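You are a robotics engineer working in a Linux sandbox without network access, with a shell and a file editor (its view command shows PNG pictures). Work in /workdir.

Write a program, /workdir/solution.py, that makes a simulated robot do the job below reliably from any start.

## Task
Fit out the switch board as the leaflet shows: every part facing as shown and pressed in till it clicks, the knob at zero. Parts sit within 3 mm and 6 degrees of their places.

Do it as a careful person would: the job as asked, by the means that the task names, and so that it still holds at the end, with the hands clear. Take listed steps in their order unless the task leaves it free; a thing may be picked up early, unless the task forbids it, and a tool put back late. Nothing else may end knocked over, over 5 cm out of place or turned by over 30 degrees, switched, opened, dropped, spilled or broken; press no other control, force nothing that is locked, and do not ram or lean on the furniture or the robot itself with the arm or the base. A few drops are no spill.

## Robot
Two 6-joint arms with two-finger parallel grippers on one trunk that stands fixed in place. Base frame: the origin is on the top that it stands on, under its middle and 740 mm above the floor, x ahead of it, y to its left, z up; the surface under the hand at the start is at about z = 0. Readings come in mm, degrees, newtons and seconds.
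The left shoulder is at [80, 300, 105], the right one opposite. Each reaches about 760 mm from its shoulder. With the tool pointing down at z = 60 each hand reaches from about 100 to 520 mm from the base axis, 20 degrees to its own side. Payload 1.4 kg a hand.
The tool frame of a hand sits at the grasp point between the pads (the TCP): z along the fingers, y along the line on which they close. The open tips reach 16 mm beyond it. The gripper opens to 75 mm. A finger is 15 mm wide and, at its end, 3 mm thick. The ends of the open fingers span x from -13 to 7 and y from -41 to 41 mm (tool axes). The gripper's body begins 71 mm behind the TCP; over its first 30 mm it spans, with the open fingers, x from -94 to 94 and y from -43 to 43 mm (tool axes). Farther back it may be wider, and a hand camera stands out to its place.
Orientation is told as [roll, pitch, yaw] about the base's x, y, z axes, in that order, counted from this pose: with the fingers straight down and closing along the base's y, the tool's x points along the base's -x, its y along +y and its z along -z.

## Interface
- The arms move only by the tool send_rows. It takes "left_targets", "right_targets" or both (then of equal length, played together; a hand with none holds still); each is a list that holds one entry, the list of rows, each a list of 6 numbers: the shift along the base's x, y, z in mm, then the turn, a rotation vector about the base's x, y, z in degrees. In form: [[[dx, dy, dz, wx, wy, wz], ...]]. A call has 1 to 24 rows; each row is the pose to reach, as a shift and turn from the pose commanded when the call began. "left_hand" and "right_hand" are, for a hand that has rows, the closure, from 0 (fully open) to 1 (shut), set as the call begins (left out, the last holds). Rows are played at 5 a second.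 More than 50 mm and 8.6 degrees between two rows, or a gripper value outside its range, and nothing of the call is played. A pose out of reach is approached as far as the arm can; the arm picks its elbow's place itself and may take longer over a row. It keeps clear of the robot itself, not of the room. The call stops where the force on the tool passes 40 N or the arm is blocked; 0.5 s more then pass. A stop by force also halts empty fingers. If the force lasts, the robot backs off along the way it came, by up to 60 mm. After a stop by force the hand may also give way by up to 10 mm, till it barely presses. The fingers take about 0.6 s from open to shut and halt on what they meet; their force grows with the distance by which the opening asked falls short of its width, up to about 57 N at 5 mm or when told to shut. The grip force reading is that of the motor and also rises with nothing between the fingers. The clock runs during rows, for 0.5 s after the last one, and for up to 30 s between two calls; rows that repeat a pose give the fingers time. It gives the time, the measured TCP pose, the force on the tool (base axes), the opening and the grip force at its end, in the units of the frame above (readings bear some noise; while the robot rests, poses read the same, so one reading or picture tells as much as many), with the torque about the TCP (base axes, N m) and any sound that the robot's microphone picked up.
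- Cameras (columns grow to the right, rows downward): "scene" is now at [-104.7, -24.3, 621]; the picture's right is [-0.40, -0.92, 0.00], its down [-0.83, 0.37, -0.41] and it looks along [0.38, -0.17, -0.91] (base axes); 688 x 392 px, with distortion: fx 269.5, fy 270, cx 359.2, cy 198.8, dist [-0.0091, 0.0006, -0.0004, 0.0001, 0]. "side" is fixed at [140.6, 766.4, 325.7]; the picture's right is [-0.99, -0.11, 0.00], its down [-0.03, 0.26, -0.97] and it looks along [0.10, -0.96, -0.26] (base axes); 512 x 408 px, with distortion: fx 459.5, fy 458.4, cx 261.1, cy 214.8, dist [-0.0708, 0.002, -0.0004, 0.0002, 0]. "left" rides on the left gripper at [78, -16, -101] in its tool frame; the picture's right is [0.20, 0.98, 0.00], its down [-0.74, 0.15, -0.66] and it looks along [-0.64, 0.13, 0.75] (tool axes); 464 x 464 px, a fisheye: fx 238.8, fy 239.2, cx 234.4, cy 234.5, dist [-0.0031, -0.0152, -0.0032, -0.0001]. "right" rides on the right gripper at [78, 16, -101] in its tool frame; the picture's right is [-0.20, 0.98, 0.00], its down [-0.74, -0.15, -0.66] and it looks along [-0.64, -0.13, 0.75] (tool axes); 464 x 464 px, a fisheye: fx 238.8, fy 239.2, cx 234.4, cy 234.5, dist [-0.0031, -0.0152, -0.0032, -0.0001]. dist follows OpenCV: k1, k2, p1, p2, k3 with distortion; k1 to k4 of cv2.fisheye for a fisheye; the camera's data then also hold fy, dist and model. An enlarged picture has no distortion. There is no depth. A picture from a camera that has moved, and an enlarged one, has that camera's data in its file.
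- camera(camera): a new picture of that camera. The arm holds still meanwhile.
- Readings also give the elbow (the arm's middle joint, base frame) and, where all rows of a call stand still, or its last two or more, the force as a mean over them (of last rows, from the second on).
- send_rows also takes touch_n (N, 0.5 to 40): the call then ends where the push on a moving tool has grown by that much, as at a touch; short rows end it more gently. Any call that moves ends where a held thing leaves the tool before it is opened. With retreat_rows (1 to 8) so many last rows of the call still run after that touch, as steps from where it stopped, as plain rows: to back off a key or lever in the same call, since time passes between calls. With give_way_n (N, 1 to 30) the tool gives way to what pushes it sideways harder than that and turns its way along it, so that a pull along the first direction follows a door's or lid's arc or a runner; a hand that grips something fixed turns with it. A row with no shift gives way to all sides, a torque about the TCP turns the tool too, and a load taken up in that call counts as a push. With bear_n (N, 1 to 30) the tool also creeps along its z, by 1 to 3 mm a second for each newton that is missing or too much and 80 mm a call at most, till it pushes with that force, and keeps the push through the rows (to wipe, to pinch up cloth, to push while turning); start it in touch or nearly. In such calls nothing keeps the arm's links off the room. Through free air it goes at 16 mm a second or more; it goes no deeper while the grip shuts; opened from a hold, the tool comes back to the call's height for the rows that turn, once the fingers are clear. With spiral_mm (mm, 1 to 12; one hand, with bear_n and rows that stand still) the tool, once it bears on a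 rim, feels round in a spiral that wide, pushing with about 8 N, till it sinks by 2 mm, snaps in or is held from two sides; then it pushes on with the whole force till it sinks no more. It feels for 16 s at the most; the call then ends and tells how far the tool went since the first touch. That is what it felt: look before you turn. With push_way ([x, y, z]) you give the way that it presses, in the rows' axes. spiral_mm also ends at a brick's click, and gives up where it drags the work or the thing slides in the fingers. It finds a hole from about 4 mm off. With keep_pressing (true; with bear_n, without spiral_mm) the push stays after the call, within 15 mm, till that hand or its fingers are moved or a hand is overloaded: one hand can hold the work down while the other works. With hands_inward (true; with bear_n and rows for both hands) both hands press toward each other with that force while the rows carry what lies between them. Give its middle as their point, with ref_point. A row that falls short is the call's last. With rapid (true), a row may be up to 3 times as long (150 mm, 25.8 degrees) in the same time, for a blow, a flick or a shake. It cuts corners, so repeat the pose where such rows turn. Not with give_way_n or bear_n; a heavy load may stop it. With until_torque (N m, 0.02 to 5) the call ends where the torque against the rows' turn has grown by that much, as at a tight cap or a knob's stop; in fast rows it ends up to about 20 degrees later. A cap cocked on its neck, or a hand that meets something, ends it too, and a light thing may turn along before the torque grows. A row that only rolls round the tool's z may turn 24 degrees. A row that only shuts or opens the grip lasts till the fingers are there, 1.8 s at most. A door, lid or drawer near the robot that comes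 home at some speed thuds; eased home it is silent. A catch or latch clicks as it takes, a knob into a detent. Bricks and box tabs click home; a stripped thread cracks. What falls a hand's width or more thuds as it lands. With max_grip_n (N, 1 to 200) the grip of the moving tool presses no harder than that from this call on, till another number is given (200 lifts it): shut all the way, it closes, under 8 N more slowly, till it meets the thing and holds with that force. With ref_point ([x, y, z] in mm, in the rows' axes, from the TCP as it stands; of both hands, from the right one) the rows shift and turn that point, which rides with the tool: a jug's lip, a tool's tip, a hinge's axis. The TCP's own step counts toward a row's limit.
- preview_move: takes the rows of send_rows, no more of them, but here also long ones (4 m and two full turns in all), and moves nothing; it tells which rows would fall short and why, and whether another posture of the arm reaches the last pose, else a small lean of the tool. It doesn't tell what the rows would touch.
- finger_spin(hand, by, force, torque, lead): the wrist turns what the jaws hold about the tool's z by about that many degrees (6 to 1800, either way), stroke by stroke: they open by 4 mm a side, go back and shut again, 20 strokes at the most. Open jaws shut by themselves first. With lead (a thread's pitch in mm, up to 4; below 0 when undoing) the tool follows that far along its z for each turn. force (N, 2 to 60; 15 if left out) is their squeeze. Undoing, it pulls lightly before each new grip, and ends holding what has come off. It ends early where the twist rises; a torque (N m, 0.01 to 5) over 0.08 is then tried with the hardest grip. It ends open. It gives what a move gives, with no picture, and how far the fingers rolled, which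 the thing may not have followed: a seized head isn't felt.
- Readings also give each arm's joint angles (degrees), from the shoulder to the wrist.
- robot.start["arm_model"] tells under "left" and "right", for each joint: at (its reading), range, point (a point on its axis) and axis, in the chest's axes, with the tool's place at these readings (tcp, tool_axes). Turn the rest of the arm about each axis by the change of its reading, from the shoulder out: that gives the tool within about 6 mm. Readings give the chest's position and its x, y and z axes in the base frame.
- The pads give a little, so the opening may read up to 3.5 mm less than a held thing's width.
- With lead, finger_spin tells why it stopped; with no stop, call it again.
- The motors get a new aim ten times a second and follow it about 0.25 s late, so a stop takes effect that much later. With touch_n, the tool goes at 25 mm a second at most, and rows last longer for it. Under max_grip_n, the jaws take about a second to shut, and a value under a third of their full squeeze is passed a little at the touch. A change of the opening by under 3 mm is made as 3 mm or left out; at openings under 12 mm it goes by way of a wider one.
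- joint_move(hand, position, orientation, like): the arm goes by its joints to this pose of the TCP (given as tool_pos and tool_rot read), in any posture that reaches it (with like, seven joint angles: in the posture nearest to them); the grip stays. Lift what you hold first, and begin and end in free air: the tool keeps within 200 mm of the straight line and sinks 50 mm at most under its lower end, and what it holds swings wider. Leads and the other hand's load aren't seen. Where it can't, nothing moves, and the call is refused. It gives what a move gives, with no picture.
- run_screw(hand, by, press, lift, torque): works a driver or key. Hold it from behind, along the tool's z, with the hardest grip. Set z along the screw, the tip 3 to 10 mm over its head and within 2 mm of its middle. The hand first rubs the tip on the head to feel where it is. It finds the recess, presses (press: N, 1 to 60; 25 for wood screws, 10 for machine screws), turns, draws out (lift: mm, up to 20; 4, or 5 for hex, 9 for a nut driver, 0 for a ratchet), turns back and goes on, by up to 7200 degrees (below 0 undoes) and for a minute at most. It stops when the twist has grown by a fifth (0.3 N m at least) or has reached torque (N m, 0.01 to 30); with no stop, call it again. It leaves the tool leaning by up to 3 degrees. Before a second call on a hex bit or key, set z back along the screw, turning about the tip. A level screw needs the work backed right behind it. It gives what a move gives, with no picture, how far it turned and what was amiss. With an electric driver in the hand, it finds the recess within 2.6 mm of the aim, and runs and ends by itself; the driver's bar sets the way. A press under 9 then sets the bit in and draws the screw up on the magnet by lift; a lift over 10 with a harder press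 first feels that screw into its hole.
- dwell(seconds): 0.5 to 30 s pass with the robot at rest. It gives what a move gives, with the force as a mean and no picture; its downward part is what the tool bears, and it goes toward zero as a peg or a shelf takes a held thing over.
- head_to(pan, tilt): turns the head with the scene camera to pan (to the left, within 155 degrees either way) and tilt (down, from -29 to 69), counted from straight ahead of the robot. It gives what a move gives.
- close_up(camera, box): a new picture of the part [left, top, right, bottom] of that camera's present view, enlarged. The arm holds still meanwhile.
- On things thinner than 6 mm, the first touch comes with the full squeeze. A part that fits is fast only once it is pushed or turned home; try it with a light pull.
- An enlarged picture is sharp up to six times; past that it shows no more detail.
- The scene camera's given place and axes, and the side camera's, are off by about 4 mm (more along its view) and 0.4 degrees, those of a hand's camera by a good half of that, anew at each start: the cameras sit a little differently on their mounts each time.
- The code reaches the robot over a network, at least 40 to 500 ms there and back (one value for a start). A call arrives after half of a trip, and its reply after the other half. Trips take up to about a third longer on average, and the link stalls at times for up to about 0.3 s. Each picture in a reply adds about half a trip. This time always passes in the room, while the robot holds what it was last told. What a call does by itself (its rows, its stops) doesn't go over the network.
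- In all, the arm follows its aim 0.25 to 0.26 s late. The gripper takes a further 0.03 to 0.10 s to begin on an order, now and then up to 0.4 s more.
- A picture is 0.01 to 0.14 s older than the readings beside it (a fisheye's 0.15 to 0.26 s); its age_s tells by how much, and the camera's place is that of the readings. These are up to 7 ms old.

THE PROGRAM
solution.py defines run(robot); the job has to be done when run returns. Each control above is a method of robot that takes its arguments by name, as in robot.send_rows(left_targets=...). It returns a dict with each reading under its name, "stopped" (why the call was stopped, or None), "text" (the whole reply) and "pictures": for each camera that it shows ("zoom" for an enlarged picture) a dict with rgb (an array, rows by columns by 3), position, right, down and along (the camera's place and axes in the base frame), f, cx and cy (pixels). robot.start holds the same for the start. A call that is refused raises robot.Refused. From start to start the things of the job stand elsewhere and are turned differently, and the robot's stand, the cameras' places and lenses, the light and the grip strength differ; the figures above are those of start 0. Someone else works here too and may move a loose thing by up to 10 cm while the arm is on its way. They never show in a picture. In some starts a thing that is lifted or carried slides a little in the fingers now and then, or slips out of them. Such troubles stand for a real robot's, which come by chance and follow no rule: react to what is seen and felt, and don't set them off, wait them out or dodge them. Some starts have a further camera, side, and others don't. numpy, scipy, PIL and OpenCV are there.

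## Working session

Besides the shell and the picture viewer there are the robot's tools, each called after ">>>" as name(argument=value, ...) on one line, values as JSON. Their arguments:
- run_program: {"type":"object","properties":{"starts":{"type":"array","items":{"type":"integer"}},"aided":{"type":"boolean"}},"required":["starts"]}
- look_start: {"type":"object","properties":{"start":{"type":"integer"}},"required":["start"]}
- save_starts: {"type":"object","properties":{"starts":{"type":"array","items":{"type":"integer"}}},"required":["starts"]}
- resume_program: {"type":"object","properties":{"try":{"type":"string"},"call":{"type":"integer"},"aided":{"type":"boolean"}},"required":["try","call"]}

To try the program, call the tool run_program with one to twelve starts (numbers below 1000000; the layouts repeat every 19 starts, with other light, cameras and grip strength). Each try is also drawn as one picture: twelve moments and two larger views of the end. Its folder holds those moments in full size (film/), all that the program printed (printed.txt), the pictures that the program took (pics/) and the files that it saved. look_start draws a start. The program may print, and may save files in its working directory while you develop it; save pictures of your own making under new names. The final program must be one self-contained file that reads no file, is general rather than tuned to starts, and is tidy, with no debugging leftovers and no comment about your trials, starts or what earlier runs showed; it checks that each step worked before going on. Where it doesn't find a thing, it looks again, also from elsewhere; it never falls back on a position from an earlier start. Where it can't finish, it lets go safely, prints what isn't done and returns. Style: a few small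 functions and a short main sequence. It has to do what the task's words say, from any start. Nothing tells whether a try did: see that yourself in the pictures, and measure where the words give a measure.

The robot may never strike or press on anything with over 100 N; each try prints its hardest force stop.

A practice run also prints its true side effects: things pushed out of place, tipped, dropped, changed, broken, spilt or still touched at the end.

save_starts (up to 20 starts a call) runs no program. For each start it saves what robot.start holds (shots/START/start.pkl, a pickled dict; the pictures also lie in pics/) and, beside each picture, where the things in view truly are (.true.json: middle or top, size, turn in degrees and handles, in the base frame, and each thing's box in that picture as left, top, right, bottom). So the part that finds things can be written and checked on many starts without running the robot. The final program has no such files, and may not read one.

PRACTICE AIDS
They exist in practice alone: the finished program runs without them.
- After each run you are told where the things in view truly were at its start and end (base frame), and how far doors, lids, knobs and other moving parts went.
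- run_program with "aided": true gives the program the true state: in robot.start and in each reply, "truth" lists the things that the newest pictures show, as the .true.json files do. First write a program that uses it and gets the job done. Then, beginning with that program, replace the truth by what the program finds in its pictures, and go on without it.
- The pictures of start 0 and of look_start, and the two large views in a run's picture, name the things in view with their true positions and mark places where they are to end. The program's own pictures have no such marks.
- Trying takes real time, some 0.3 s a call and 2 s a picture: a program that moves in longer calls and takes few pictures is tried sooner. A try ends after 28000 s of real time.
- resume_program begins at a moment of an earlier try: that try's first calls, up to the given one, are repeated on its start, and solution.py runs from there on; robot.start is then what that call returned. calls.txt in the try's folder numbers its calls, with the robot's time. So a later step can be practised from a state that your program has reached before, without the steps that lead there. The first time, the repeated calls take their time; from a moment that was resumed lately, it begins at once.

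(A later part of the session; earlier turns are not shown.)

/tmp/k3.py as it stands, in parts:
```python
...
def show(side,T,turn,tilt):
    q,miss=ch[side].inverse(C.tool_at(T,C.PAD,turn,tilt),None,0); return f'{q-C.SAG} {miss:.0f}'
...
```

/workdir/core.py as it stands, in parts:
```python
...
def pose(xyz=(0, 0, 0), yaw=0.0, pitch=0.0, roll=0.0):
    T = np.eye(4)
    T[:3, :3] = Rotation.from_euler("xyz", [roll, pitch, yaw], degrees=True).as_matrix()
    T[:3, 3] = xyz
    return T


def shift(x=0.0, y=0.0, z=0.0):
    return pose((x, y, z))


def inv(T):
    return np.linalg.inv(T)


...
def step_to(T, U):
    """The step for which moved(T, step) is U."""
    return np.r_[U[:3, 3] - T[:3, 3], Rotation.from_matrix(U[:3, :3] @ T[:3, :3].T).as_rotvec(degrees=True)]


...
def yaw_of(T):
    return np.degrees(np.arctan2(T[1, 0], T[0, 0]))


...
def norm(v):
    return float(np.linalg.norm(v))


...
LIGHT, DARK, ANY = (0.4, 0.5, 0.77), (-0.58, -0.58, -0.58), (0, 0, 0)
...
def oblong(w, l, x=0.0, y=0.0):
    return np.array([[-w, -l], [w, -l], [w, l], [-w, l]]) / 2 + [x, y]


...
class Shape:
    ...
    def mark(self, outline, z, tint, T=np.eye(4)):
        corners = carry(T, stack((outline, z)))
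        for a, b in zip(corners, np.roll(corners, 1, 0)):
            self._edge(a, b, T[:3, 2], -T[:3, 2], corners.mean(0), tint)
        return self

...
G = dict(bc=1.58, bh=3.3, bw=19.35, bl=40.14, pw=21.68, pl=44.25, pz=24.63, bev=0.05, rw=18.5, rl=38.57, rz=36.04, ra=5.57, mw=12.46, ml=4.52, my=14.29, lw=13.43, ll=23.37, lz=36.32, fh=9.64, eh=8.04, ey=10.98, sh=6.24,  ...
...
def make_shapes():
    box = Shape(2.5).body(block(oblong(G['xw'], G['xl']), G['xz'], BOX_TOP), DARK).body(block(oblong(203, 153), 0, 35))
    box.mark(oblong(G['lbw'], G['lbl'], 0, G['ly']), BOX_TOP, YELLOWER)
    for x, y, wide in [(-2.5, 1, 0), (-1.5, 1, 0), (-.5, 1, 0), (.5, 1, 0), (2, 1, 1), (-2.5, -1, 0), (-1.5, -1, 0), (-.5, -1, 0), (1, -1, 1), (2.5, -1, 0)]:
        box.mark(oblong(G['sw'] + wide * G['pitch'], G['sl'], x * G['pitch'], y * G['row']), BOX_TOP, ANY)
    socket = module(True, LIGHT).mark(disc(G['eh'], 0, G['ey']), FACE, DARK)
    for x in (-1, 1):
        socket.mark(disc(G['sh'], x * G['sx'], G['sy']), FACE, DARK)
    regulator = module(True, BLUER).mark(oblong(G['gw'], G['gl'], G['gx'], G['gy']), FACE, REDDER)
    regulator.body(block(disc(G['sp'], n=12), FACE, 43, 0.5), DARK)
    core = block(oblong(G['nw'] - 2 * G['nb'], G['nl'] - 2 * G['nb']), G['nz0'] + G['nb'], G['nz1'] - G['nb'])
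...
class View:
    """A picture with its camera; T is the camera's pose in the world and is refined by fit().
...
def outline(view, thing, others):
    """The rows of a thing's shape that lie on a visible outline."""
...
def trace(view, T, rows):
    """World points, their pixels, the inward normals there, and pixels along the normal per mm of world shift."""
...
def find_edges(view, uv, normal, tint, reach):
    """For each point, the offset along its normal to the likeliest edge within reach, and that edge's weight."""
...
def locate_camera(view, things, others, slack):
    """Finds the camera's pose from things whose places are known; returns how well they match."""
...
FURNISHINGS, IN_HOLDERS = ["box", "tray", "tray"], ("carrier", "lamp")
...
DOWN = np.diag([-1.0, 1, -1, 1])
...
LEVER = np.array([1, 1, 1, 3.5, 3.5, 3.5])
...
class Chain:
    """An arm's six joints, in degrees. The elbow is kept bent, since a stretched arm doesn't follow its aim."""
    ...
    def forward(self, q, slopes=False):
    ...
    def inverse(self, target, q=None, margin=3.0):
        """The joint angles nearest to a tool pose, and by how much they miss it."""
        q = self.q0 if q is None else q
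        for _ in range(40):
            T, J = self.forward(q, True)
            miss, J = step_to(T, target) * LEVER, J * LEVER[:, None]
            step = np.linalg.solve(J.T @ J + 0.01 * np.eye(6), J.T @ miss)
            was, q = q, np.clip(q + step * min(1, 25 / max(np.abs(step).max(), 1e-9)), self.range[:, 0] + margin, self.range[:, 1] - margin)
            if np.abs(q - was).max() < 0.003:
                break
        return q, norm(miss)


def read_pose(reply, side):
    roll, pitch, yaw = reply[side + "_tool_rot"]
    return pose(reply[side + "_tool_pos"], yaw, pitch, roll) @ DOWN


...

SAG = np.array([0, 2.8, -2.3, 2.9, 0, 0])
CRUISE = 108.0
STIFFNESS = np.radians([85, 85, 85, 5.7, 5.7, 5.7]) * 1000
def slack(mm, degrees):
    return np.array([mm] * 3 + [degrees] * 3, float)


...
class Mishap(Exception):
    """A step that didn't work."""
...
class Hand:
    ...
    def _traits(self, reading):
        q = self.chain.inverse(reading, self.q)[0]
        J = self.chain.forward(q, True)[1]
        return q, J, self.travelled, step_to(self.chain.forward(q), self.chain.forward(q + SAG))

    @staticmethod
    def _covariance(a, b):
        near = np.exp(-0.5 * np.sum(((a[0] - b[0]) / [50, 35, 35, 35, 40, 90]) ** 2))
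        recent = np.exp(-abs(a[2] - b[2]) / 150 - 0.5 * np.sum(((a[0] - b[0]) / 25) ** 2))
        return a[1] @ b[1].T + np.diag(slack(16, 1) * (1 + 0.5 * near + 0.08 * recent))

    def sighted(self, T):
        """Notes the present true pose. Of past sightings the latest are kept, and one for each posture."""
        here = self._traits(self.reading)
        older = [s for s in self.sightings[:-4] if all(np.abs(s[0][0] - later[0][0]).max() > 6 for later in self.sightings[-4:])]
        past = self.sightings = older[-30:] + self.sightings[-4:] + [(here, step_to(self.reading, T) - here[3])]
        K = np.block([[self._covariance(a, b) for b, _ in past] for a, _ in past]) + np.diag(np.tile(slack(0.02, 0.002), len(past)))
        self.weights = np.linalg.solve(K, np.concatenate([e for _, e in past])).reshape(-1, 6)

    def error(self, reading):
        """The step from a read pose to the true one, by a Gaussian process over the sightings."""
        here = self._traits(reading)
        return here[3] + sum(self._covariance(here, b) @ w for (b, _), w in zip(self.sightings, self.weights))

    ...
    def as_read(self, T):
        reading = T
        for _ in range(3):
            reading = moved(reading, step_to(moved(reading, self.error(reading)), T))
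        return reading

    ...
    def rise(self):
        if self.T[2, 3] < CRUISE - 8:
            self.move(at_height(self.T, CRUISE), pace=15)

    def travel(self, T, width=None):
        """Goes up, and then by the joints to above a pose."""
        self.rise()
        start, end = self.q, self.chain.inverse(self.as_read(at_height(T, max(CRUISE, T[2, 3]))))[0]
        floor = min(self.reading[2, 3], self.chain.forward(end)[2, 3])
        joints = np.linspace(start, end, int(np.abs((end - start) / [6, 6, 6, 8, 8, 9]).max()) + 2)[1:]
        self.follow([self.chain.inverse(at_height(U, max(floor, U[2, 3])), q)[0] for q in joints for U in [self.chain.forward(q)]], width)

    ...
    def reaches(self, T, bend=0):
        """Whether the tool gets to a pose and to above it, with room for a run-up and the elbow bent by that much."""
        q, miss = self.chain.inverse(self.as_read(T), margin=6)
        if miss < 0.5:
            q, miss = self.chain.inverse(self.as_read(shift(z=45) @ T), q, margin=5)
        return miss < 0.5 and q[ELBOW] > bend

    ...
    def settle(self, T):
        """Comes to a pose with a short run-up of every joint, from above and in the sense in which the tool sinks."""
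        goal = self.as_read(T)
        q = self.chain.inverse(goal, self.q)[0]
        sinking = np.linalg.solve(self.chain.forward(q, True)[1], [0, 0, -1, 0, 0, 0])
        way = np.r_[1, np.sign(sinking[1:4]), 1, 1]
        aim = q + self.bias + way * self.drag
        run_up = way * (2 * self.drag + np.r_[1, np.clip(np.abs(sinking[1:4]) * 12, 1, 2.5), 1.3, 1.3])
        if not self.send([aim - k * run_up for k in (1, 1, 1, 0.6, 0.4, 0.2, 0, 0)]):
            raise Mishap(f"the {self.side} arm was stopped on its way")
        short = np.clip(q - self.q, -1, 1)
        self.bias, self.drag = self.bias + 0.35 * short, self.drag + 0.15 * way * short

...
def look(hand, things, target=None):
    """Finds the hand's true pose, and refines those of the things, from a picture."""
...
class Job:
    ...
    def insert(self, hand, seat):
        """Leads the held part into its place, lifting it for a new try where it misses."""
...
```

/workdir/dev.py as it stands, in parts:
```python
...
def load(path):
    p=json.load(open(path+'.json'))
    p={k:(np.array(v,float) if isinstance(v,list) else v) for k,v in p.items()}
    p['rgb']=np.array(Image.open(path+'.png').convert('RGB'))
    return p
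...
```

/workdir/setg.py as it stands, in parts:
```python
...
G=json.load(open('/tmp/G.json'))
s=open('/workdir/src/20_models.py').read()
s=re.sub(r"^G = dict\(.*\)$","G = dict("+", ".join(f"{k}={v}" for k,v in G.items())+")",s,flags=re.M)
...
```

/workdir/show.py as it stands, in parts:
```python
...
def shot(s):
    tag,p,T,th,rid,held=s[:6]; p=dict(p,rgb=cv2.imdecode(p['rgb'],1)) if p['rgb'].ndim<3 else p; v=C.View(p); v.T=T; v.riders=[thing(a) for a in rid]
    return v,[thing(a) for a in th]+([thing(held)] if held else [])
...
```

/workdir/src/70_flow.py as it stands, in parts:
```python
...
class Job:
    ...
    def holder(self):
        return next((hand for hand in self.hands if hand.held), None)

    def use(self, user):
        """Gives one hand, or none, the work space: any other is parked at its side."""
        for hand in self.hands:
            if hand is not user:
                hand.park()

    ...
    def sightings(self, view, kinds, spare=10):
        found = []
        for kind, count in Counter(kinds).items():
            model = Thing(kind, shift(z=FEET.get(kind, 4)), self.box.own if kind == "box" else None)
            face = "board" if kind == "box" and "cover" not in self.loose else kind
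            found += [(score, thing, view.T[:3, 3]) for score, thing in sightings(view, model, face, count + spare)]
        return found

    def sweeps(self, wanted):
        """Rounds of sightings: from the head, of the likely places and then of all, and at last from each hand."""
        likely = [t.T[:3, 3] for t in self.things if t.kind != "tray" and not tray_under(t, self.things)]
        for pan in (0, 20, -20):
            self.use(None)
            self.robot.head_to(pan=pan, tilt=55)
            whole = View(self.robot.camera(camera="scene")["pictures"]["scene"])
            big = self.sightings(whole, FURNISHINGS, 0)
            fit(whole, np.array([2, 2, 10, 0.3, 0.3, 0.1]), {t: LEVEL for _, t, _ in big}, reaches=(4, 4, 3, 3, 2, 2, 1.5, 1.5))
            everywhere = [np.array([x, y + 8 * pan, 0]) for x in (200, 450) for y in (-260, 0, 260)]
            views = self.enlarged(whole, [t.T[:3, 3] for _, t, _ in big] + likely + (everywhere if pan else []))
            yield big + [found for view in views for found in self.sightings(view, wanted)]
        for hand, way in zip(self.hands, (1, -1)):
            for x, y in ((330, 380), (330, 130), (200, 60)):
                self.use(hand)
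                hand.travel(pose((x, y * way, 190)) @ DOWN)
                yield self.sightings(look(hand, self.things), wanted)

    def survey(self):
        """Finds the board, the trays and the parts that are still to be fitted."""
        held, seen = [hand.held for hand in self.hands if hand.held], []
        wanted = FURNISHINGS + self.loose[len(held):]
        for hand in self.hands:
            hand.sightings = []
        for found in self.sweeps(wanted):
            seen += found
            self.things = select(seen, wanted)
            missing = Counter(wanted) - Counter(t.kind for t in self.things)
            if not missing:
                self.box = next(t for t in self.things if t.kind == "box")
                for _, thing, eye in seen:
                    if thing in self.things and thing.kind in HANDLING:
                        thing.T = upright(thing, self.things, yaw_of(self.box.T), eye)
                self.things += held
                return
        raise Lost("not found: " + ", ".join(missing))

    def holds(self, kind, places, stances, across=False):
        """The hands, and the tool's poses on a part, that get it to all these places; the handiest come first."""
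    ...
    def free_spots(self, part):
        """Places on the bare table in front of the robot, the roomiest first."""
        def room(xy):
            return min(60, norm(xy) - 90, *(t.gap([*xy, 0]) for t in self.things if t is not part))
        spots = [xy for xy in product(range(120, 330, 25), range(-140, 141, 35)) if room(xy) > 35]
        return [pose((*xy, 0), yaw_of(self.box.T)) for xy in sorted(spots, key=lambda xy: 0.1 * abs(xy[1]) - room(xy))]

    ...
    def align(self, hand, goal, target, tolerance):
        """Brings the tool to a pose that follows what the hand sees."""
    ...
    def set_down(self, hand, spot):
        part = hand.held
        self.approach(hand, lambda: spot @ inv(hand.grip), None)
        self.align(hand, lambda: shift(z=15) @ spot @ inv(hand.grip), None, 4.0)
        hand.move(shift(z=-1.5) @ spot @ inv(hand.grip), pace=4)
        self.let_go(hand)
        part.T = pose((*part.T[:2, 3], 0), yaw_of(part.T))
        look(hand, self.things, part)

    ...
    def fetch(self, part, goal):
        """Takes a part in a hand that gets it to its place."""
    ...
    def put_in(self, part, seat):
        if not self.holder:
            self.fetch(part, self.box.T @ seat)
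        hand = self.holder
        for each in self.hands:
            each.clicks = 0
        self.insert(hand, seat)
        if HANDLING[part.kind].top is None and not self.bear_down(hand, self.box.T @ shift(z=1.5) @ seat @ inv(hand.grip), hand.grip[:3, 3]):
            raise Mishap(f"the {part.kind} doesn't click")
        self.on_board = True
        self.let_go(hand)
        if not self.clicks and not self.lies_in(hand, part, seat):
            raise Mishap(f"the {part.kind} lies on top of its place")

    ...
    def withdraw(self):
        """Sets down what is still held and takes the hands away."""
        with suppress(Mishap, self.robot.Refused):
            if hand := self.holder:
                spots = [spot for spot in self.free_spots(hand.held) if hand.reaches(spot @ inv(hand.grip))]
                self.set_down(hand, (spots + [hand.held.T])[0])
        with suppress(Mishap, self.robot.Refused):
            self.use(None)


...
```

View /workdir/pics/m1.png

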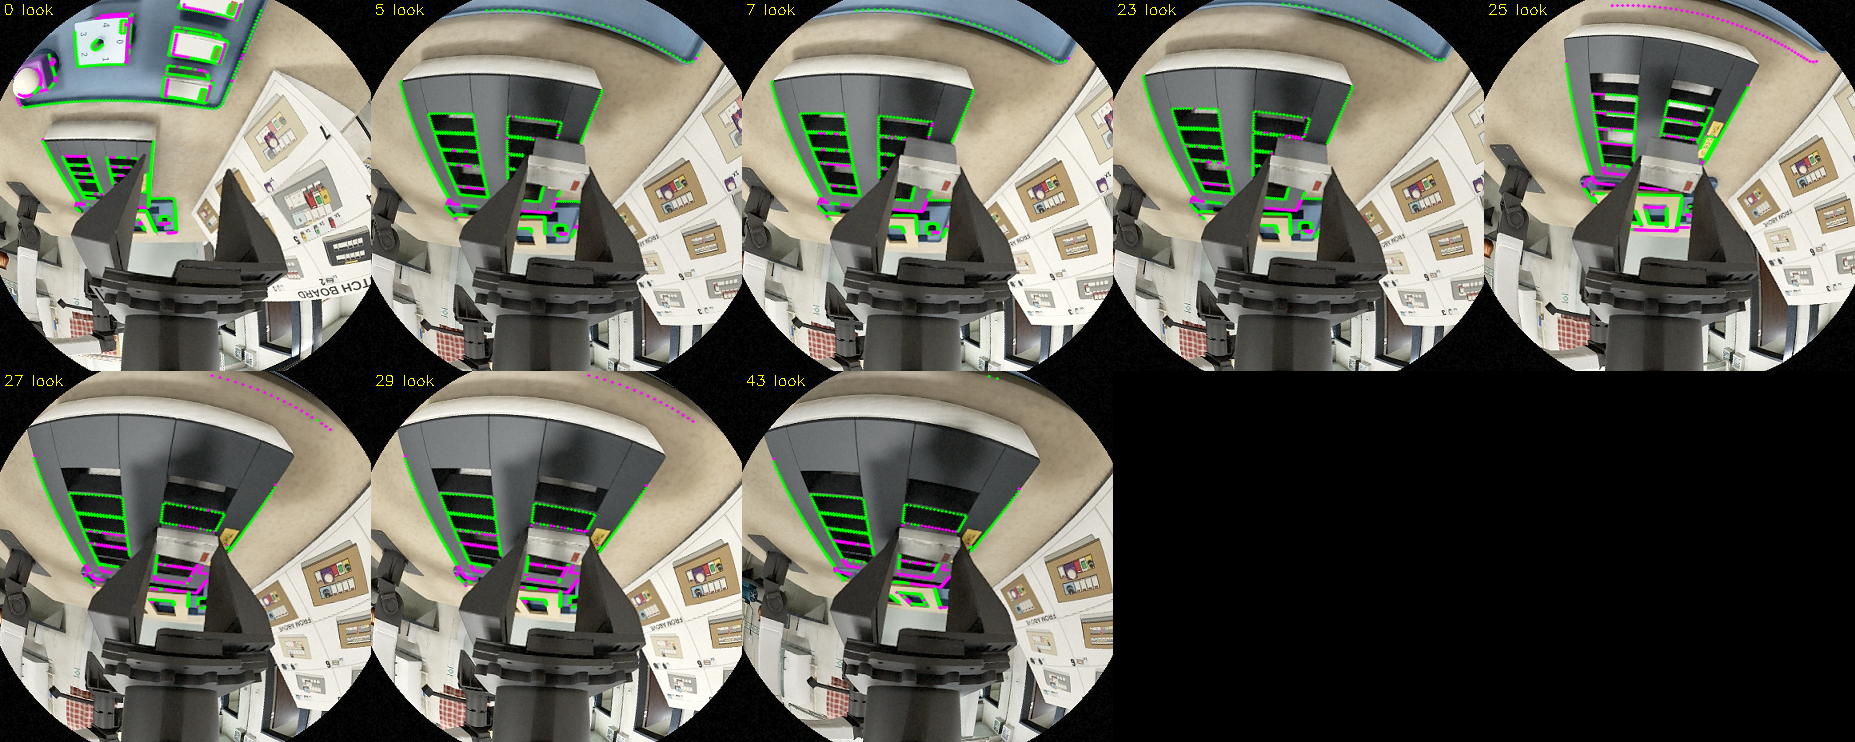

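```bash
cd /workdir && for d in runs/01[5-8]_start*; do echo "${d#runs/} $(grep -m1 -E '^  pick' $d/printed.txt | cut -c1-18) $(grep -m1 '#0 look' $d/printed.txt)"; done; python3 - <<'E'
import sys; sys.path.insert(0,'/workdir')
from dev import *
import core as C,pickle
np.set_printoptions(precision=1,suppress=True,linewidth=200)
st=pickle.load(open('/workdir/shots/13/start.pkl','rb'))
ch=C.Chain(st['arm_model']['left'],st['chest position'])
T=ch.forward(np.array([46.5,56.8,30.2,82.5,80.6,-43.7]))
for d in (0,5,10,20,30,50):
    U=C.shift(d*.66,-d*.75,0)@T; q,m=ch.inverse(U); print(d,q,round(m,1),C.step_to(ch.forward(q),U))
E
```

```text
015_start1      #0 look 0.75 [ 4.67  3.75  6.25  0.2  -1.21 -2.12]
015_start10      #0 look 0.65 [ 4.22 -3.97  6.02  1.56 -0.38  0.97]
015_start12      #0 look 0.64 [ 1.96  0.54 10.83 -2.19 -3.77  2.24]
015_start13      #0 look 0.75 [  0.71 -14.06  16.05  -4.84  -7.55   1.65]
015_start15      #0 look 0.72 [ 2.39  6.02  6.66  1.75 -0.58  0.37]
015_start2      #0 look 0.67 [ 2.47 -3.75  7.11 -1.95 -5.07 -2.97]
015_start3      #0 look 0.67 [ 2.99  5.5   3.27  1.99  1.21 -2.43]
015_start4      #0 look 0.74 [-0.99  6.02  5.86  0.36 -1.29  4.27]
015_start5      #0 look 0.7 [ 2.38 -1.98  8.92 -3.02 -2.8  -0.04]
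015_start6      #0 look 0.73 [ 3.52  5.87  8.15  0.55 -0.05  2.29]
015_start8      #0 look 0.66 [ 1.39  0.2  11.25 -0.98 -5.28  1.65]
015_start9      #0 look 0.73 [ 3.24  4.34  4.1  -0.6   0.72 -0.82]
016_start1  
017_start101   pick left 20 180     #0 look 0.74 [-3.71  5.35  6.8   0.55 -0.1   2.9 ]
017_start105   pick right 14 0      #0 look 0.69 [ 6.27 -1.29  7.19  1.31 -0.71  1.31]
017_start106   pick left 14 180     #0 look 0.71 [ 1.25 -0.2   4.33 -0.88 -0.48 -0.4 ]
017_start107   pick left 14 180     #0 look 0.68 [-2.41 -4.84 11.25 -1.86 -3.78  2.81]
017_start109   pick left 14 180     #0 look 0.74 [ 0.63 -1.44  9.88 -0.62 -3.79  2.49]
017_start111   pick left 14 180     #0 look 0.71 [ 3.79 -0.25  8.48 -1.14 -1.43  1.76]
017_start112   pick left 20 180     #0 look 0.71 [ 1.93 -9.15 14.97 -2.33 -5.18  1.93]
017_start113   pick left 14 180     #0 look 0.68 [-4.04 -5.59 10.43  1.28 -4.73 -0.34]
017_start95   pick left 14 180     #0 look 0.7 [-8.29  4.04  6.33 -1.61 -0.95  2.43]
017_start96   pick left 14 180     #0 look 0.71 [-2.46 -4.8   5.67 -0.17 -1.38 -2.14]
017_start97   pick left 14 180     #0 look 0.74 [-2.72 -6.38  6.61 -2.03 -5.17 -2.57]
017_start98   pick left 14 180     #0 look 0.67 [ 7.47 -1.68  4.26  2.11  0.88 -2.41]
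018_start190   pick left 14 180     #0 look 0.66 [-0.84  5.8   6.74 -1.55 -0.36  2.2 ]
018_start191   pick left 14 180     #0 look 0.73 [-2.29 -3.24  5.74 -0.12 -1.43 -2.11]
018_start192   pick left 14 180     #0 look 0.68 [ 1.51 -1.34  6.94 -2.36 -4.94 -2.77]
018_start193   pick left 14 180     #0 look 0.67 [-3.36 -5.77  3.26  2.    0.89 -1.91]
018_start196   pick left 20 180     #0 look 0.74 [-0.42  3.17  7.11  0.6   0.2   2.38]
018_start200   pick right 14 0      #0 look 0.75 [12.5   0.2   7.94  1.83 -0.48  1.35]
018_start201   pick left 14 180     #0 look 0.72 [-1.36 -1.91  3.99 -0.89 -0.36 -0.13]
018_start202   pick left 14 180     #0 look 0.67 [ 1.17 -5.24 11.12 -2.2  -3.77  2.29]
018_start203   pick left 14 180     #0 look 0.75 [ -1.57 -19.69  16.57  -4.94  -7.23   0.97]
018_start204   pick left 14 180     #0 look 0.73 [ 3.67 -5.12  9.91 -0.75 -3.77  1.71]
018_start207   pick left 20 180     #0 look 0.75 [ 4.8  -5.36 15.22 -2.74 -5.7   1.48]
018_start208   pick left 14 180     #0 look 0.66 [-4.48  0.95 10.39  0.71 -4.77  0.25]
0 [ 46.5  56.8  30.2  82.5  80.6 -43.7] 0.0 [ 0. -0.  0.  0.  0. -0.]
5 [ 46.5  60.9  26.   85.   80.6 -43.7] 18.6 [ 3.8 -4.1 15.7 -1.7 -1.6 -0. ]
10 [ 46.5  64.   26.   85.   80.6 -43.7] 47.7 [ 9.4 -9.9 41.5 -4.  -3.8 -0. ]
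20 [ 46.6  64.3  26.   85.   80.6 -43.6] 122.3 [ 16.5 -17.4  44.   -4.2  -4.   -0. ]
30 [ 46.6  68.5  26.   85.   80.6 -43.6] 149.7 [ 27.8 -29.4  78.2  -7.3  -6.9  -0. ]
50 [ 46.7  76.3  26.   85.   80.6 -43.5] 202.4 [ 54.3 -57.6 140.4 -13.  -12.2  -0. ]
```

```bash
cd /workdir && grep -n -A28 'PART regulator' runs/018_start196/printed.txt | cut -c1-330 | head -60; echo; grep -n -A60 'PART knob' runs/018_start192/printed.txt | cut -c1-150 | uniq -f1 -c | head -50
```

```text
317:PART regulator 2 1 t 619.3
318-  pick left 14 180 [361.41 100.29   4.04] opening 62.25
319-    #153 look 0.78 [-0.83  1.37  0.27  0.15  0.07  0.37]
320-   approach [  3.2    2.19 -67.51   0.14  -0.18   0.54] ('regulator', 0.83, 216)
321-    #154 look 0.8 [ 0.37  0.22  0.44 -0.06  0.07 -0.14]
322-   align [-0.43 -0.54 -1.8   0.44  0.22  0.3 ] ('regulator', 0.78, 220)
323-    #155 look 0.74 [ 0.36  0.11  0.18 -0.02 -0.11  0.01]
324-   pick [-1.43  1.12 -1.63  0.08  0.53  0.3 ] ('regulator', 0.71, 220)
325-   width 43.5
326-   >> 648.3 stopped in row 7 (left hand): the held thing left the tool; the commanded pose is now the measured one
327-   relax [ 0.4 -0.1  0.7]
328-MISHAP 649.1 the regulator slipped out of the fingers
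329-the regulator slipped out of the fingers
330-  SELECT tra:0.67 tra:0.65 box:0.72 reg:0.87 car:0.78 kno:0.80 lam:0.63 gey:0.72 pil:0.82 fus:0.85 cov:0.77 | missing [] | rest [(0.51, 'carrier'), (0.51, 'carrier'), (0.48, 'carrier')]
331-  SURVEY 656.4 box(369,-120,-0;-88) tra(358,144,0;90) tra(338,-385,0;95) reg(369,107,4;-81) fus(281,191,4;-90) pil(281,234,4;-90) kno(438,-380,4;-85) car(281,145,6;-90) cov(321,-390,24;-85) gey(361,163,4;-90) lam(282,75,6;-86)
332-  pick left 14 180 [369.16 107.27   4.  ] opening 62.25
333-    #156 look 0.76 [-3.4   3.74  5.33  0.7  -1.01  2.32]
334-   approach [  6.78  -0.21 -71.28  -0.29   0.4   -2.11] ('regulator', 0.78, 210)
335-    #157 look 0.79 [ 0.35  1.72  0.08 -0.22 -0.05  0.13]
336-   align [-1.77 -0.96 -0.26  0.27  0.22  0.12] ('regulator', 0.8, 220)
337-    #158 look 0.73 [ 0.45 -0.25  0.1  -0.08  0.03  0.07]
338-   pick [-0.83  0.76 -0.46  0.31  0.16 -0.09] ('regulator', 0.65, 217)
339-   width 43.5
340-    #159 examine 0.71 [ 0.17  0.48 -0.93 -0.6   0.27 -0.15] cam [-0.58 -1.16 -0.22] sq [ 0.48 -0.6  -0.15]
341-  relay [170.   0.]
342-    #160 look 0.76 [ 0.26  3.88 -8.04  0.25  0.04  0.03]
343-    #161 examine 0.65 [-0.11  0.12  0.37 -0.2   0.12 -0.06] cam [ 0.08 -0.01  0.02] sq [ 0.6  -0.79 -0.2 ]
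344-   approach [  1.62  -3.84 -68.29   0.55   0.17   0.45] None
345-    #162 look 0.65 [ 0.53 -0.23  1.03 -0.42  0.27  0.39]

      1 564:PART knob 2 1 t 931.4
     10 565-  NOT CLEAR right
      1 575-MISHAP 931.4 the knob is out of reach
      1 576-the knob is out of reach
      1 577-  SELECT tra:0.82 tra:0.78 box:0.68 kno:0.84 lam:0.58 | missing [] | rest [(0.44, 'knob'), (0.43, 'knob'), (0.42, 'knob')]
      1 578-  SURVEY 986.5 tra(576,-287,0;141) tra(183,108,-0;135) box(383,-74,-0;-49) kno(641,-212,4;-33) lam(180,4,6;-49)
      1 579-  pick right 32 -140 [ 640.52 -211.51    4.  ] opening 44.870000000000005
      1 580-    #266 look 0.91 [ 1.63  2.73 18.77 -0.17 -4.22  1.6 ]
      1 581-   approach [ 42.15   1.48 -31.88   2.44  -9.21  -2.8 ] ('knob', 0.83, 86)
      1 582-    #267 look 0.92 [ 2.85 -0.41 -3.31 -0.68 -0.1  -0.05]
      1 583-   align [-1.61  0.97  8.19  0.75 -0.44 -0.53] ('knob', 0.88, 86)
      1 584-    #268 look 0.86 [-1.58 -0.06  0.76 -0.63 -0.24 -0.03]
      1 585-   pick [ 3.46 -0.09  2.39  0.54 -0.26 -0.49] ('knob', 0.81, 86)
      1 586-   width 25.9
      1 587-    #269 examine 0.86 [ 1.38  0.33 -1.51  0.32  1.21  0.81] cam [-0.01 -0.01 -0.01] sq [ 0.33 -0.13  0.09]
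      1 588-  relay [ 120. -105.]
      1 589-    #270 look 0.55 [ -9.03   2.97 -15.25   1.67   0.09  -2.03]
      1 590-    #271 examine 0.87 [-0.25  0.08  0.17  0.25 -0.9   0.86] cam [ 0.07 -0.32  0.23] sq [ 0.41 -0.35  0.22]
      1 591-   approach [ 11.81  -3.58 -76.52  -2.96   0.15   2.65] None
      1 592-    #272 look 0.49 [ 1.91  2.14 -1.35  1.93  1.24  0.56]
      1 593-    #273 examine 0.84 [-0.   -0.03  0.04  0.43  0.07  0.5 ] cam [-0.13 -0.07 -0.31] sq [ 0.39 -0.26  0.16]
      1 594-   align [-0.18 -2.68  4.27 -1.7  -1.99 -0.01] None
      1 595-    #274 look 0.6 [-2.51  1.48  2.11 -0.45 -0.66 -0.26]
      1 596-  pick right 14 -120 [ 117.61 -106.74   -0.2 ] opening 44.870000000000005
      1 597-    #275 look 0.62 [ 0.75  1.02 -1.04  0.98 -0.05  0.56]
      1 598-   approach [  2.31  -1.17 -82.42  -0.36  -0.53  -0.74] ('knob', 0.93, 84)
      1 599-    #276 look 0.7 [-2.08 -2.93  1.71 -1.08 -0.64 -0.43]
      1 600-   align [ 1.59  2.35 -1.22  1.16  0.6  -0.24] ('knob', 0.94, 86)
      1 601-    #277 look 0.7 [-0.19  0.27  0.11 -0.02 -0.13  0.03]
      1 602-   align [-0.5  -0.04  0.24  0.03 -0.1  -0.19] ('knob', 0.94, 86)
      1 603-    #278 look 0.69 [-0.28 -0.8  -0.14  0.03 -0.08 -0.05]
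      1 604-   pick [ 0.38 -0.34  0.35 -0.05  0.11 -0.12] ('knob', 0.94, 86)
      1 605-   width 25.9
      1 606-    #279 examine 0.9 [ 0.38  0.55 -1.79 -0.17  1.14  0.24] cam [-0.08  0.3  -0.34] sq [ 0.55 -0.22  0.06]
      1 607-    #280 look 0.69 [ 13.67 -14.08  -0.27   1.22   0.46  -2.85]
      1 608-    #281 examine 0.91 [-0.06 -0.03  0.08 -0.01 -0.11  0.04] cam [ 0.02 -0.14 -0.24] sq [ 0.52 -0.24  0.06]
      1 609-   approach [-17.1   16.21 -29.27  -1.67   0.14   3.35] ('box', 0.76, 200)
      1 610-    #282 look 0.69 [ 1.56 -0.73  1.09  0.3  -0.04 -0.24]
      1 611-    #283 examine 0.91 [-0.01 -0.01  0.02  0.09 -0.07  0.04] cam [ 0.07 -0.19 -0.32] sq [ 0.51 -0.17  0.05]
      1 612-   align [-0.95  1.41 -5.39 -0.17  0.47  0.26] ('box', 0.75, 354)
      1 613-    #284 look 0.69 [ 0.   -0.02  0.15  0.02 -0.01 -0.02]
      1 614-    #285 examine 0.9 [-0.    0.01  0.   -0.01 -0.07  0.05] cam [ 0.13 -0.1  -0.24] sq [ 0.52 -0.19  0.05]
      1 615-   align [-0.53  0.56 -0.95 -0.02  0.09  0.14] ('box', 0.74, 349)
      1 616-    #286 look 0.69 [-0.05  0.05 -0.44 -0.07  0.06 -0.03]
      1 617-    #287 examine 0.9 [ 0.02  0.01 -0.01  0.    0.01 -0.1 ] cam [ 0.05 -0.1  -0.32] sq [ 0.53 -0.16  0.04]
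      1 618-   insert [-0.45  0.48  0.86 -0.05  0.11  0.03] ('box', 0.73, 348)
      1 619-    #288 look 0.7 [ 0.22 -0.43  0.53  0.06  0.03 -0.05]
      1 620-    #289 examine 0.86 [ 0.18  0.02 -0.19 -0.08  0.21 -0.16] cam [-0.   -0.14 -0.15] sq [ 0.55 -0.19  0.05]
      1 621-   insert [ 0.92  0.25  4.83 -0.13 -0.24 -0.18] ('box', 0.71, 342)
      1 622-   push 10 True [1.9  0.68 0.51] [ 2.4  0.6 12.2]
```

```bash
cd /workdir && cp -r src /tmp/src_v3 && cat > /tmp/sag.py <<'E'
import sys,glob; sys.path.insert(0,'/workdir')
from dev import *
import core as C,pickle
np.set_printoptions(precision=1,suppress=True,linewidth=200)
allq=[]
for d in sorted(glob.glob('/workdir/runs/01[78]_start*')):
    n=int(d.split('start')[1])
    if n in (203,113): continue
    st=pickle.load(open(f'/workdir/shots/{n%19}/start.pkl','rb'))
    S=pickle.load(open(d+'/shots.pkl','rb')); out={}
    for side in ('left','right'):
        ch=C.Chain(st['arm_model'][side],st['chest position']); ch.range[2,0]=0
        lens=C.inv(C.read_pose(st,side))@C.View(st['pictures'][side]).T
        A=[];b=[]
        for s in S[::5]:
            if s[0]!='look': continue
            dd=dict(s[1],rgb=np.zeros((4,4,3),np.uint8)); 
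            if dd.get('camera',dd.get('name',side))!=side: continue
            R=C.View(dd).T@C.inv(lens); q,m=ch.inverse(R,margin=0)
            if m>0.5: continue
            J=ch.forward(q,True)[1]; e=C.step_to(R,s[2]@C.inv(lens))
            A.append(J*C.LEVER[:,None]); b.append(e*C.LEVER)
        if len(A)>3:
            A=np.vstack(A); b=np.concatenate(b); x=np.linalg.lstsq(A,b,rcond=None)[0]; out[side]=x; allq.append(x)
    print(n%19,n,out,flush=True)
print(np.mean(allq,0),np.std(allq,0))
E
python3 - <<'E'
import pickle
S=pickle.load(open('/workdir/runs/018_start193/shots.pkl','rb')); print({k:v for k,v in S[0][1].items() if k!='rgb'})
E
```

```text
{'position': array([413.3, 300.9, 193.1]), 'right': array([0.9806, 0.1959, 0.0033]), 'down': array([ 0.1049, -0.5393,  0.8356]), 'along': array([ 0.1655, -0.819 , -0.5494]), 'f': 238.8, 'cx': 234.4, 'cy': 234.5, 'fy': 239.2, 'dist': array([-0.0031, -0.0152, -0.0032, -0.0001]), 'model': 'fisheye', 'age_s': 0.221}
```

```bash
cd /workdir && cat > /tmp/sag.py <<'E'
import sys,glob,re; sys.path.insert(0,'/workdir')
from dev import *
import core as C,pickle
np.set_printoptions(precision=1,suppress=True,linewidth=200)
allq=[]
for d in sorted(glob.glob('/workdir/runs/01[78]_start*')):
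    n=int(d.split('start')[1])
    if n in (203,113,106,112): continue
    st=pickle.load(open(f'/workdir/shots/{n%19}/start.pkl','rb'))
    S=pickle.load(open(d+'/shots.pkl','rb')); out={}; who={}; side=None
    for l in open(d+'/printed.txt'):
        m=re.match(r'  pick (left|right)',l)
        if m: side=m[1]
        if l.startswith('  press') or 'MISHAP' in l: side=None
        m=re.match(r'\s+#(\d+) look',l)
        if m and side: who[int(m[1])]=side
    for side in ('left','right'):
        ch=C.Chain(st['arm_model'][side],st['chest position']); ch.range[2,0]=0
        lens=C.inv(C.read_pose(st,side))@C.View(st['pictures'][side]).T
        A=[];b=[]
        for i in [i for i in who if who[i]==side][::3]:
            s=S[i]; dd=dict(s[1],rgb=np.zeros((4,4,3),np.uint8)); 
            R=C.View(dd).T@C.inv(lens); q,m=ch.inverse(R,margin=0)
            if m>0.5: continue
            J=ch.forward(q,True)[1]; e=C.step_to(R,s[2]@C.inv(lens))
            A.append(J*C.LEVER[:,None]); b.append(e*C.LEVER)
        if len(A)>3:
            A=np.vstack(A); b=np.concatenate(b); x=np.linalg.lstsq(A,b,rcond=None)[0]; out[side]=x; allq.append(x)
    print(n%19,n,*out.items(),flush=True)
print(np.mean(allq,0),np.std(allq,0))
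E
python3 /tmp/sag.py | sed 's/array//g'
```

```text
6 101 ('left', ([ 0.1,  0.7, -0.3,  2.4,  1.3,  2.9])) ('right', ([ 1.6, -2.4,  3.2, -2.5,  1.4,  0.9]))
10 105 ('left', ([-1.7,  2.1, -0.8,  1.7, -0.8,  0.2])) ('right', ([-1. ,  1.9, -1.2,  1.2, -1.4, -2.1]))
12 107 ('left', ([ 0.9, -1.1,  2.6, -3.3,  0.5,  3.5])) ('right', ([-0.2, -2.6,  3.9, -2.3, -0.5,  1.3]))
14 109 ('left', ([ 0.9, -0.9,  1.5, -1.2,  1.5,  3.2])) ('right', ([ 0.7, -2.8,  3.5, -3.3,  1.1, -0.6]))
16 111 ('left', ([ 0. ,  1. , -0.1, -0.2,  0.4,  1.3])) ('right', ([ 0.3, -2.1,  2. , -2.7,  0.2, -1.2]))
0 95 ('left', ([ 0.2, -0. ,  1.3,  0.5,  0.6,  2.6])) ('right', ([ 0.6, -2.3,  2.1, -0. ,  1. ,  2.5]))
1 96 ('left', ([ 0.8,  1.7, -1.6,  2.1,  0.4, -1.8])) ('right', ([ 0.6, -2.6,  2.5, -0.5,  3.1,  0.3]))
2 97 ('left', ([ 2. ,  0.4,  0.3, -1.9,  1.5, -1.4])) ('right', ([ 0.9, -1.6,  2.2, -1.1,  0.5, -0.4]))
3 98 ('left', ([-0.5,  4.9, -5.4,  6.1,  1.4, -4. ])) ('right', ([-0.3, -0.7,  1.1, -1.8,  1.2,  1.2]))
0 190 ('left', ([-0.3,  0.4,  0.9,  0.5,  0. ,  1.6])) ('right', ([ 0.8, -1.5,  1.7, -0.8,  1. ,  2.6]))
1 191 ('left', ([ 0.4,  1.3, -0.7,  1.6,  0.5, -1.9])) ('right', ([ 0.1, -1.8,  2.1, -1.3,  3. , -0.5]))
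2 192 ('left', ([ 0.9, -0.1,  0.5, -1.7,  0.8, -2.5])) ('right', ([ 0.2, -0.1, -0.1, -0.5,  0.5, -0.5]))
3 193 ('left', ([ 1.3,  3.4, -2.9,  4.3,  1.9, -1.6])) ('right', ([-0.5, -2.5,  3.1, -1.5,  1. ,  0.9]))
6 196 ('left', ([-0.5,  1.4, -1.1,  2.5,  1.1,  1.5])) ('right', ([ 1.1, -1.9,  2. , -2.1,  1.1,  0.9]))
10 200 ('left', ([-2.6,  1.8, -0.6,  1.7, -0.9, -0.6])) ('right', ([-1.1,  1.9, -1.7,  1.2, -1.4, -2.2]))
11 201 ('left', ([-0.1,  1.5, -0.5,  1.4, -0.4, -0.5])) ('right', ([ 0.8, -2. ,  2.5, -1.3,  1.2, -1.5]))
12 202 ('left', ([ 1. , -0.8,  1.3, -2.3,  0.4,  3.1])) ('right', ([-1. , -2.1,  2.9, -1.6, -0.5,  1.1]))
14 204 ('left', ([ 1.3, -0.3,  0.2, -0.7,  1.5,  3. ])) ('right', ([ 1.1, -3. ,  3.6, -3.7,  1.6,  1.3]))
17 207 ('left', ([ 1.1, -2. ,  3.3, -4.3,  1.3,  2.2])) ('right', ([ 1. ,  0.4,  0.8, -2.2,  2.3, -1.3]))
18 208 ('left', ([ 1.9, -2. ,  2.9, -1.5,  3.8,  1.3])) ('right', ([ 0.7, -2.7,  2.6, -1.2, -1.6,  0.5]))
[ 0.3 -0.4  1.  -0.5  0.8  0.4] [1.  1.9 2.  2.2 1.2 1.8]
```

```bash
cd /workdir && python3 - <<'E'
def sub(p,*pairs):
    s=open(p).read()
    for a,b in pairs:
        assert s.count(a)==1,(p,a,s.count(a)); s=s.replace(a,b)
    open(p,'w').write(s)
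sub('src/40_kin.py',("""        q = self.q0 if q is None else q
        for _ in range(40):
            T, J = self.forward(q, True)
            miss, J = step_to(T, target) * LEVER, J * LEVER[:, None]
            step = np.linalg.solve(J.T @ J + 0.01 * np.eye(6), J.T @ miss)
            was, q = q, np.clip(q + step * min(1, 25 / max(np.abs(step).max(), 1e-9)), self.range[:, 0] + margin, self.range[:, 1] - margin)
""","""        q, (low, high) = self.q0 if q is None else q, (self.range + [margin, -margin]).T
        for _ in range(40):
            T, J = self.forward(q, True)
            miss, J, free = step_to(T, target) * LEVER, J * LEVER[:, None], np.ones(6, bool)
            for _ in range(3):
                step = np.linalg.solve((J * free).T @ (J * free) + 0.01 * np.eye(6), (J * free).T @ miss)
                free &= np.where(step < 0, q > low, q < high)
            was, q = q, np.clip(q + step * min(1, 25 / max(np.abs(step).max(), 1e-9)), low, high)
"""))
sub('src/50_hand.py',("SAG = np.array([0, 2.8, -2.3, 2.9, 0, 0])\n",""),
("""        J = self.chain.forward(q, True)[1]
        return q, J, self.travelled, step_to(self.chain.forward(q), self.chain.forward(q + SAG))
""","""        return q, self.chain.forward(q, True)[1], self.travelled
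"""),
("step_to(self.reading, T) - here[3])]","step_to(self.reading, T))]"),
("return here[3] + sum(self._covariance(here, b) @ w for (b, _), w in zip(self.sightings, self.weights))",
 "return sum((self._covariance(here, b) @ w for (b, _), w in zip(self.sightings, self.weights)), np.zeros(6))"),
("""        self.rise()
        start, end =""","""        self.rise()
        if self.T[2, 3] < CRUISE - 25:
            raise Mishap(f"the {self.side} hand doesn't come up")
        start, end ="""),
("""        goal = self.as_read(T)
        q = self.chain.inverse(goal, self.q)[0]
""","""        q, miss = self.chain.inverse(self.as_read(T), self.q)
        if miss > 6:
            raise Mishap(f"the {self.side} hand doesn't reach that far")
"""))
sub('src/20_models.py',("    box.mark(oblong(G['lbw']","    box.mark(oblong(G['xw'], G['xl']), G['xz'], DARK).mark(oblong(G['lbw']"))
sub('src/70_flow.py',("""                self.things += held
                return
""","""                self.things += held
                for hand, way in zip(self.hands[::-1], (-1, 1)):
                    self.overlook(hand, 300, 130 * way)
                return
"""),
("""                self.use(hand)
                hand.travel(pose((x, y * way, 190)) @ DOWN)
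                yield self.sightings(look(hand, self.things), wanted)
""","""                yield self.sightings(self.overlook(hand, x, y * way), wanted)
"""),
("""    def sweeps(self, wanted):""","""    def overlook(self, hand, x, y):
        \"\"\"A view from high above the table, which also tells how the hand's readings are off.\"\"\"
        self.use(hand)
        hand.travel(pose((x, y, 170)) @ DOWN)
        return look(hand, self.things)

    def sweeps(self, wanted):"""),
("""        self.align(hand, lambda: shift(z=15) @ spot @ inv(hand.grip), None, 4.0)""",
 """        self.align(hand, lambda: shift(z=15) @ spot @ inv(hand.grip), None, 1.5 if part.kind in IN_HOLDERS else 4.0)"""),
("part.T = pose((*part.T[:2, 3], 0), yaw_of(part.T))","part.T = pose((*part.T[:2, 3], spot[2, 3]), yaw_of(part.T))"),
("""        if not self.holder:
            self.fetch(part, self.box.T @ seat)
        hand = self.holder
""","""        goal = self.box.T @ seat
        if self.holder and (self.setbacks == 3 or not self.holder.reaches(goal @ inv(self.holder.grip))):
            self.set_down(self.holder, part.T)
        if not self.holder:
            self.fetch(part, goal)
        hand = self.holder
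"""),
("""            if hand := self.holder:
                spots = [spot for spot in self.free_spots(hand.held) if hand.reaches(spot @ inv(hand.grip))]
                self.set_down(hand, (spots + [hand.held.T])[0])
""","""            if self.holder:
                self.set_down(self.holder, self.holder.held.T)
"""),
("Sets down what is still held","Puts back what is still held"))
E
./build.sh exp/trace.py; python3 - <<'E'
import sys,time; sys.path.insert(0,'/workdir')
from dev import *
import core as C,pickle
np.set_printoptions(precision=1,suppress=True,linewidth=200)
st=pickle.load(open('/workdir/shots/13/start.pkl','rb'))
ch=C.Chain(st['arm_model']['left'],st['chest position'])
T=ch.forward(np.array([46.5,56.8,30.2,82.5,80.6,-43.7]))
for d in (0,5,10,20,30,50,100,300):
    t=time.time();U=C.shift(d*.66,-d*.75,0)@T; q,m=ch.inverse(U); print(d,q,round(m,1),C.step_to(ch.forward(q),U),round(time.time()-t,3))
E
cat show.py
```

```text
0 [ 46.5  56.8  30.2  82.5  80.6 -43.7] 0.0 [ 0. -0.  0.  0.  0. -0.] 0.002
5 [ 46.5  58.9  26.   85.   80.5 -44. ] 4.5 [ 2.7 -3.3 -0.7 -0.2 -0.3  0.2] 0.002
10 [ 46.5  58.9  26.   85.   80.4 -44.2] 9.3 [ 5.8 -7.  -0.9 -0.1 -0.2  0.4] 0.002
20 [ 46.4  58.8  26.   85.   80.3 -44.6] 19.1 [ 12.1 -14.4  -1.3  -0.   -0.2   0.9] 0.002
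30 [ 46.4  58.8  26.   85.   80.1 -45.1] 29.0 [ 18.5 -21.8  -1.6   0.1  -0.2   1.3] 0.002
50 [ 46.3  58.7  26.   85.   79.8 -46. ] 48.7 [ 31.  -36.6  -2.2   0.4  -0.1   2.2] 0.002
100 [ 46.1  58.5  26.   85.   79.  -48.5] 97.9 [ 62.4 -73.6  -3.6   1.1   0.1   4.5] 0.003
300 [ 44.8  58.2  26.   85.   74.8 -60.3] 294.5 [ 186.5 -220.7   -6.8    4.6    0.8   15.4] 0.005
import sys; sys.path.insert(0,'/workdir')
from dev import *
import core as C, pickle
def thing(a):
    t=C.Thing(a[0],a[1])
    if len(a)>2 and a[2]: t.own=C.Shape(); t.own.__dict__=a[2]
    return t
def shot(s):
    tag,p,T,th,rid,held=s[:6]; p=dict(p,rgb=cv2.imdecode(p['rgb'],1)) if p['rgb'].ndim<3 else p; v=C.View(p); v.T=T; v.riders=[thing(a) for a in rid]
    return v,[thing(a) for a in th]+([thing(held)] if held else [])
if __name__=='__main__':
    S=pickle.load(open(sys.argv[1]+'/shots.pkl','rb'))
    idx=eval(sys.argv[2]) if len(sys.argv)>2 else range(len(S))
    k=float(sys.argv[3]) if len(sys.argv)>3 else 1
    ims=[]
    for i in idx:
        if i>=len(S): break
        v,th=shot(S[i]); im=draw(C,v,th if len(sys.argv)<5 else [],k=k,gamma=.7); cv2.putText(im,f'{i} {S[i][0]}',(3,14),0,.5,(255,255,0)); ims.append(im)
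    tile(ims,max(1,min(len(ims),int(1900//ims[0].shape[1]))),'pics/m1.png')
```

```bash
cd /workdir && cat > /tmp/edge.py <<'E'
import sys; sys.path.insert(0,'/workdir')
from dev import *
import core as C,pickle,show
np.set_printoptions(precision=2,suppress=True,linewidth=200)
for run in ('018_start203','018_start193','018_start192','018_start200','018_start208'):
    S=pickle.load(open(f'runs/{run}/shots.pkl','rb')); res=[]
    for i,s in enumerate(S[:24 if '203' in run else 90]):
        if s[0]!='look': continue
        v,th=show.shot(s); box=[t for t in th if t.kind=='box'][0]; box.own=None
        rows=C.outline(v,box,th); rows=rows[np.abs(rows[:,0,2]-35.09)<0.01]; rows=rows[rows[:,2,2]>0.99]
        if len(rows)<20: continue
        p,uv,n,sl=C.trace(v,box.T,rows); o,w=C.find_edges(v,uv,n,rows[:,5],3)
        res.append((len(rows),np.median(o),np.mean(w),np.median(o/np.linalg.norm(sl,axis=1))))
    res=np.array(res); print(run,len(res),res.mean(0),res.std(0))
S=pickle.load(open('runs/018_start203/shots.pkl','rb'))
for i in (25,):
    v,th=show.shot(S[i]); T0=v.T.copy()
    for t in th: t.own=None
    for d in (0,-10,-22,10):
        v.T=C.shift(0,d,0)@T0; m=C.locate_camera(v,th,th,C.slack(8,3)); print(d,round(m,2),C.step_to(T0,v.T))
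E
python3 /tmp/edge.py
```

```text
018_start203 14 [68.14 -0.28  0.99 -0.18] [21.56  0.15  0.    0.14]
018_start193 33 [57.09 -0.15  0.99 -0.12] [16.52  0.35  0.    0.38]
018_start192 45 [53.76  0.17  0.99  0.11] [13.37  0.55  0.    0.5 ]
018_start200 28 [48.54 -0.3   0.99 -0.23] [26.78  0.32  0.    0.23]
018_start208 52 [58.83  0.15  0.98  0.1 ] [18.81  0.49  0.01  0.43]
0 0.64 [0.01 0.02 0.01 0.01 0.01 0.01]
-10 0.71 [ -3.37 -22.24   0.09   0.1   -0.53   0.66]
-22 0.71 [ -3.42 -22.26   0.1    0.1   -0.55   0.66]
10 0.63 [-0.2   0.09 -0.05 -0.02 -0.06  0.01]
```

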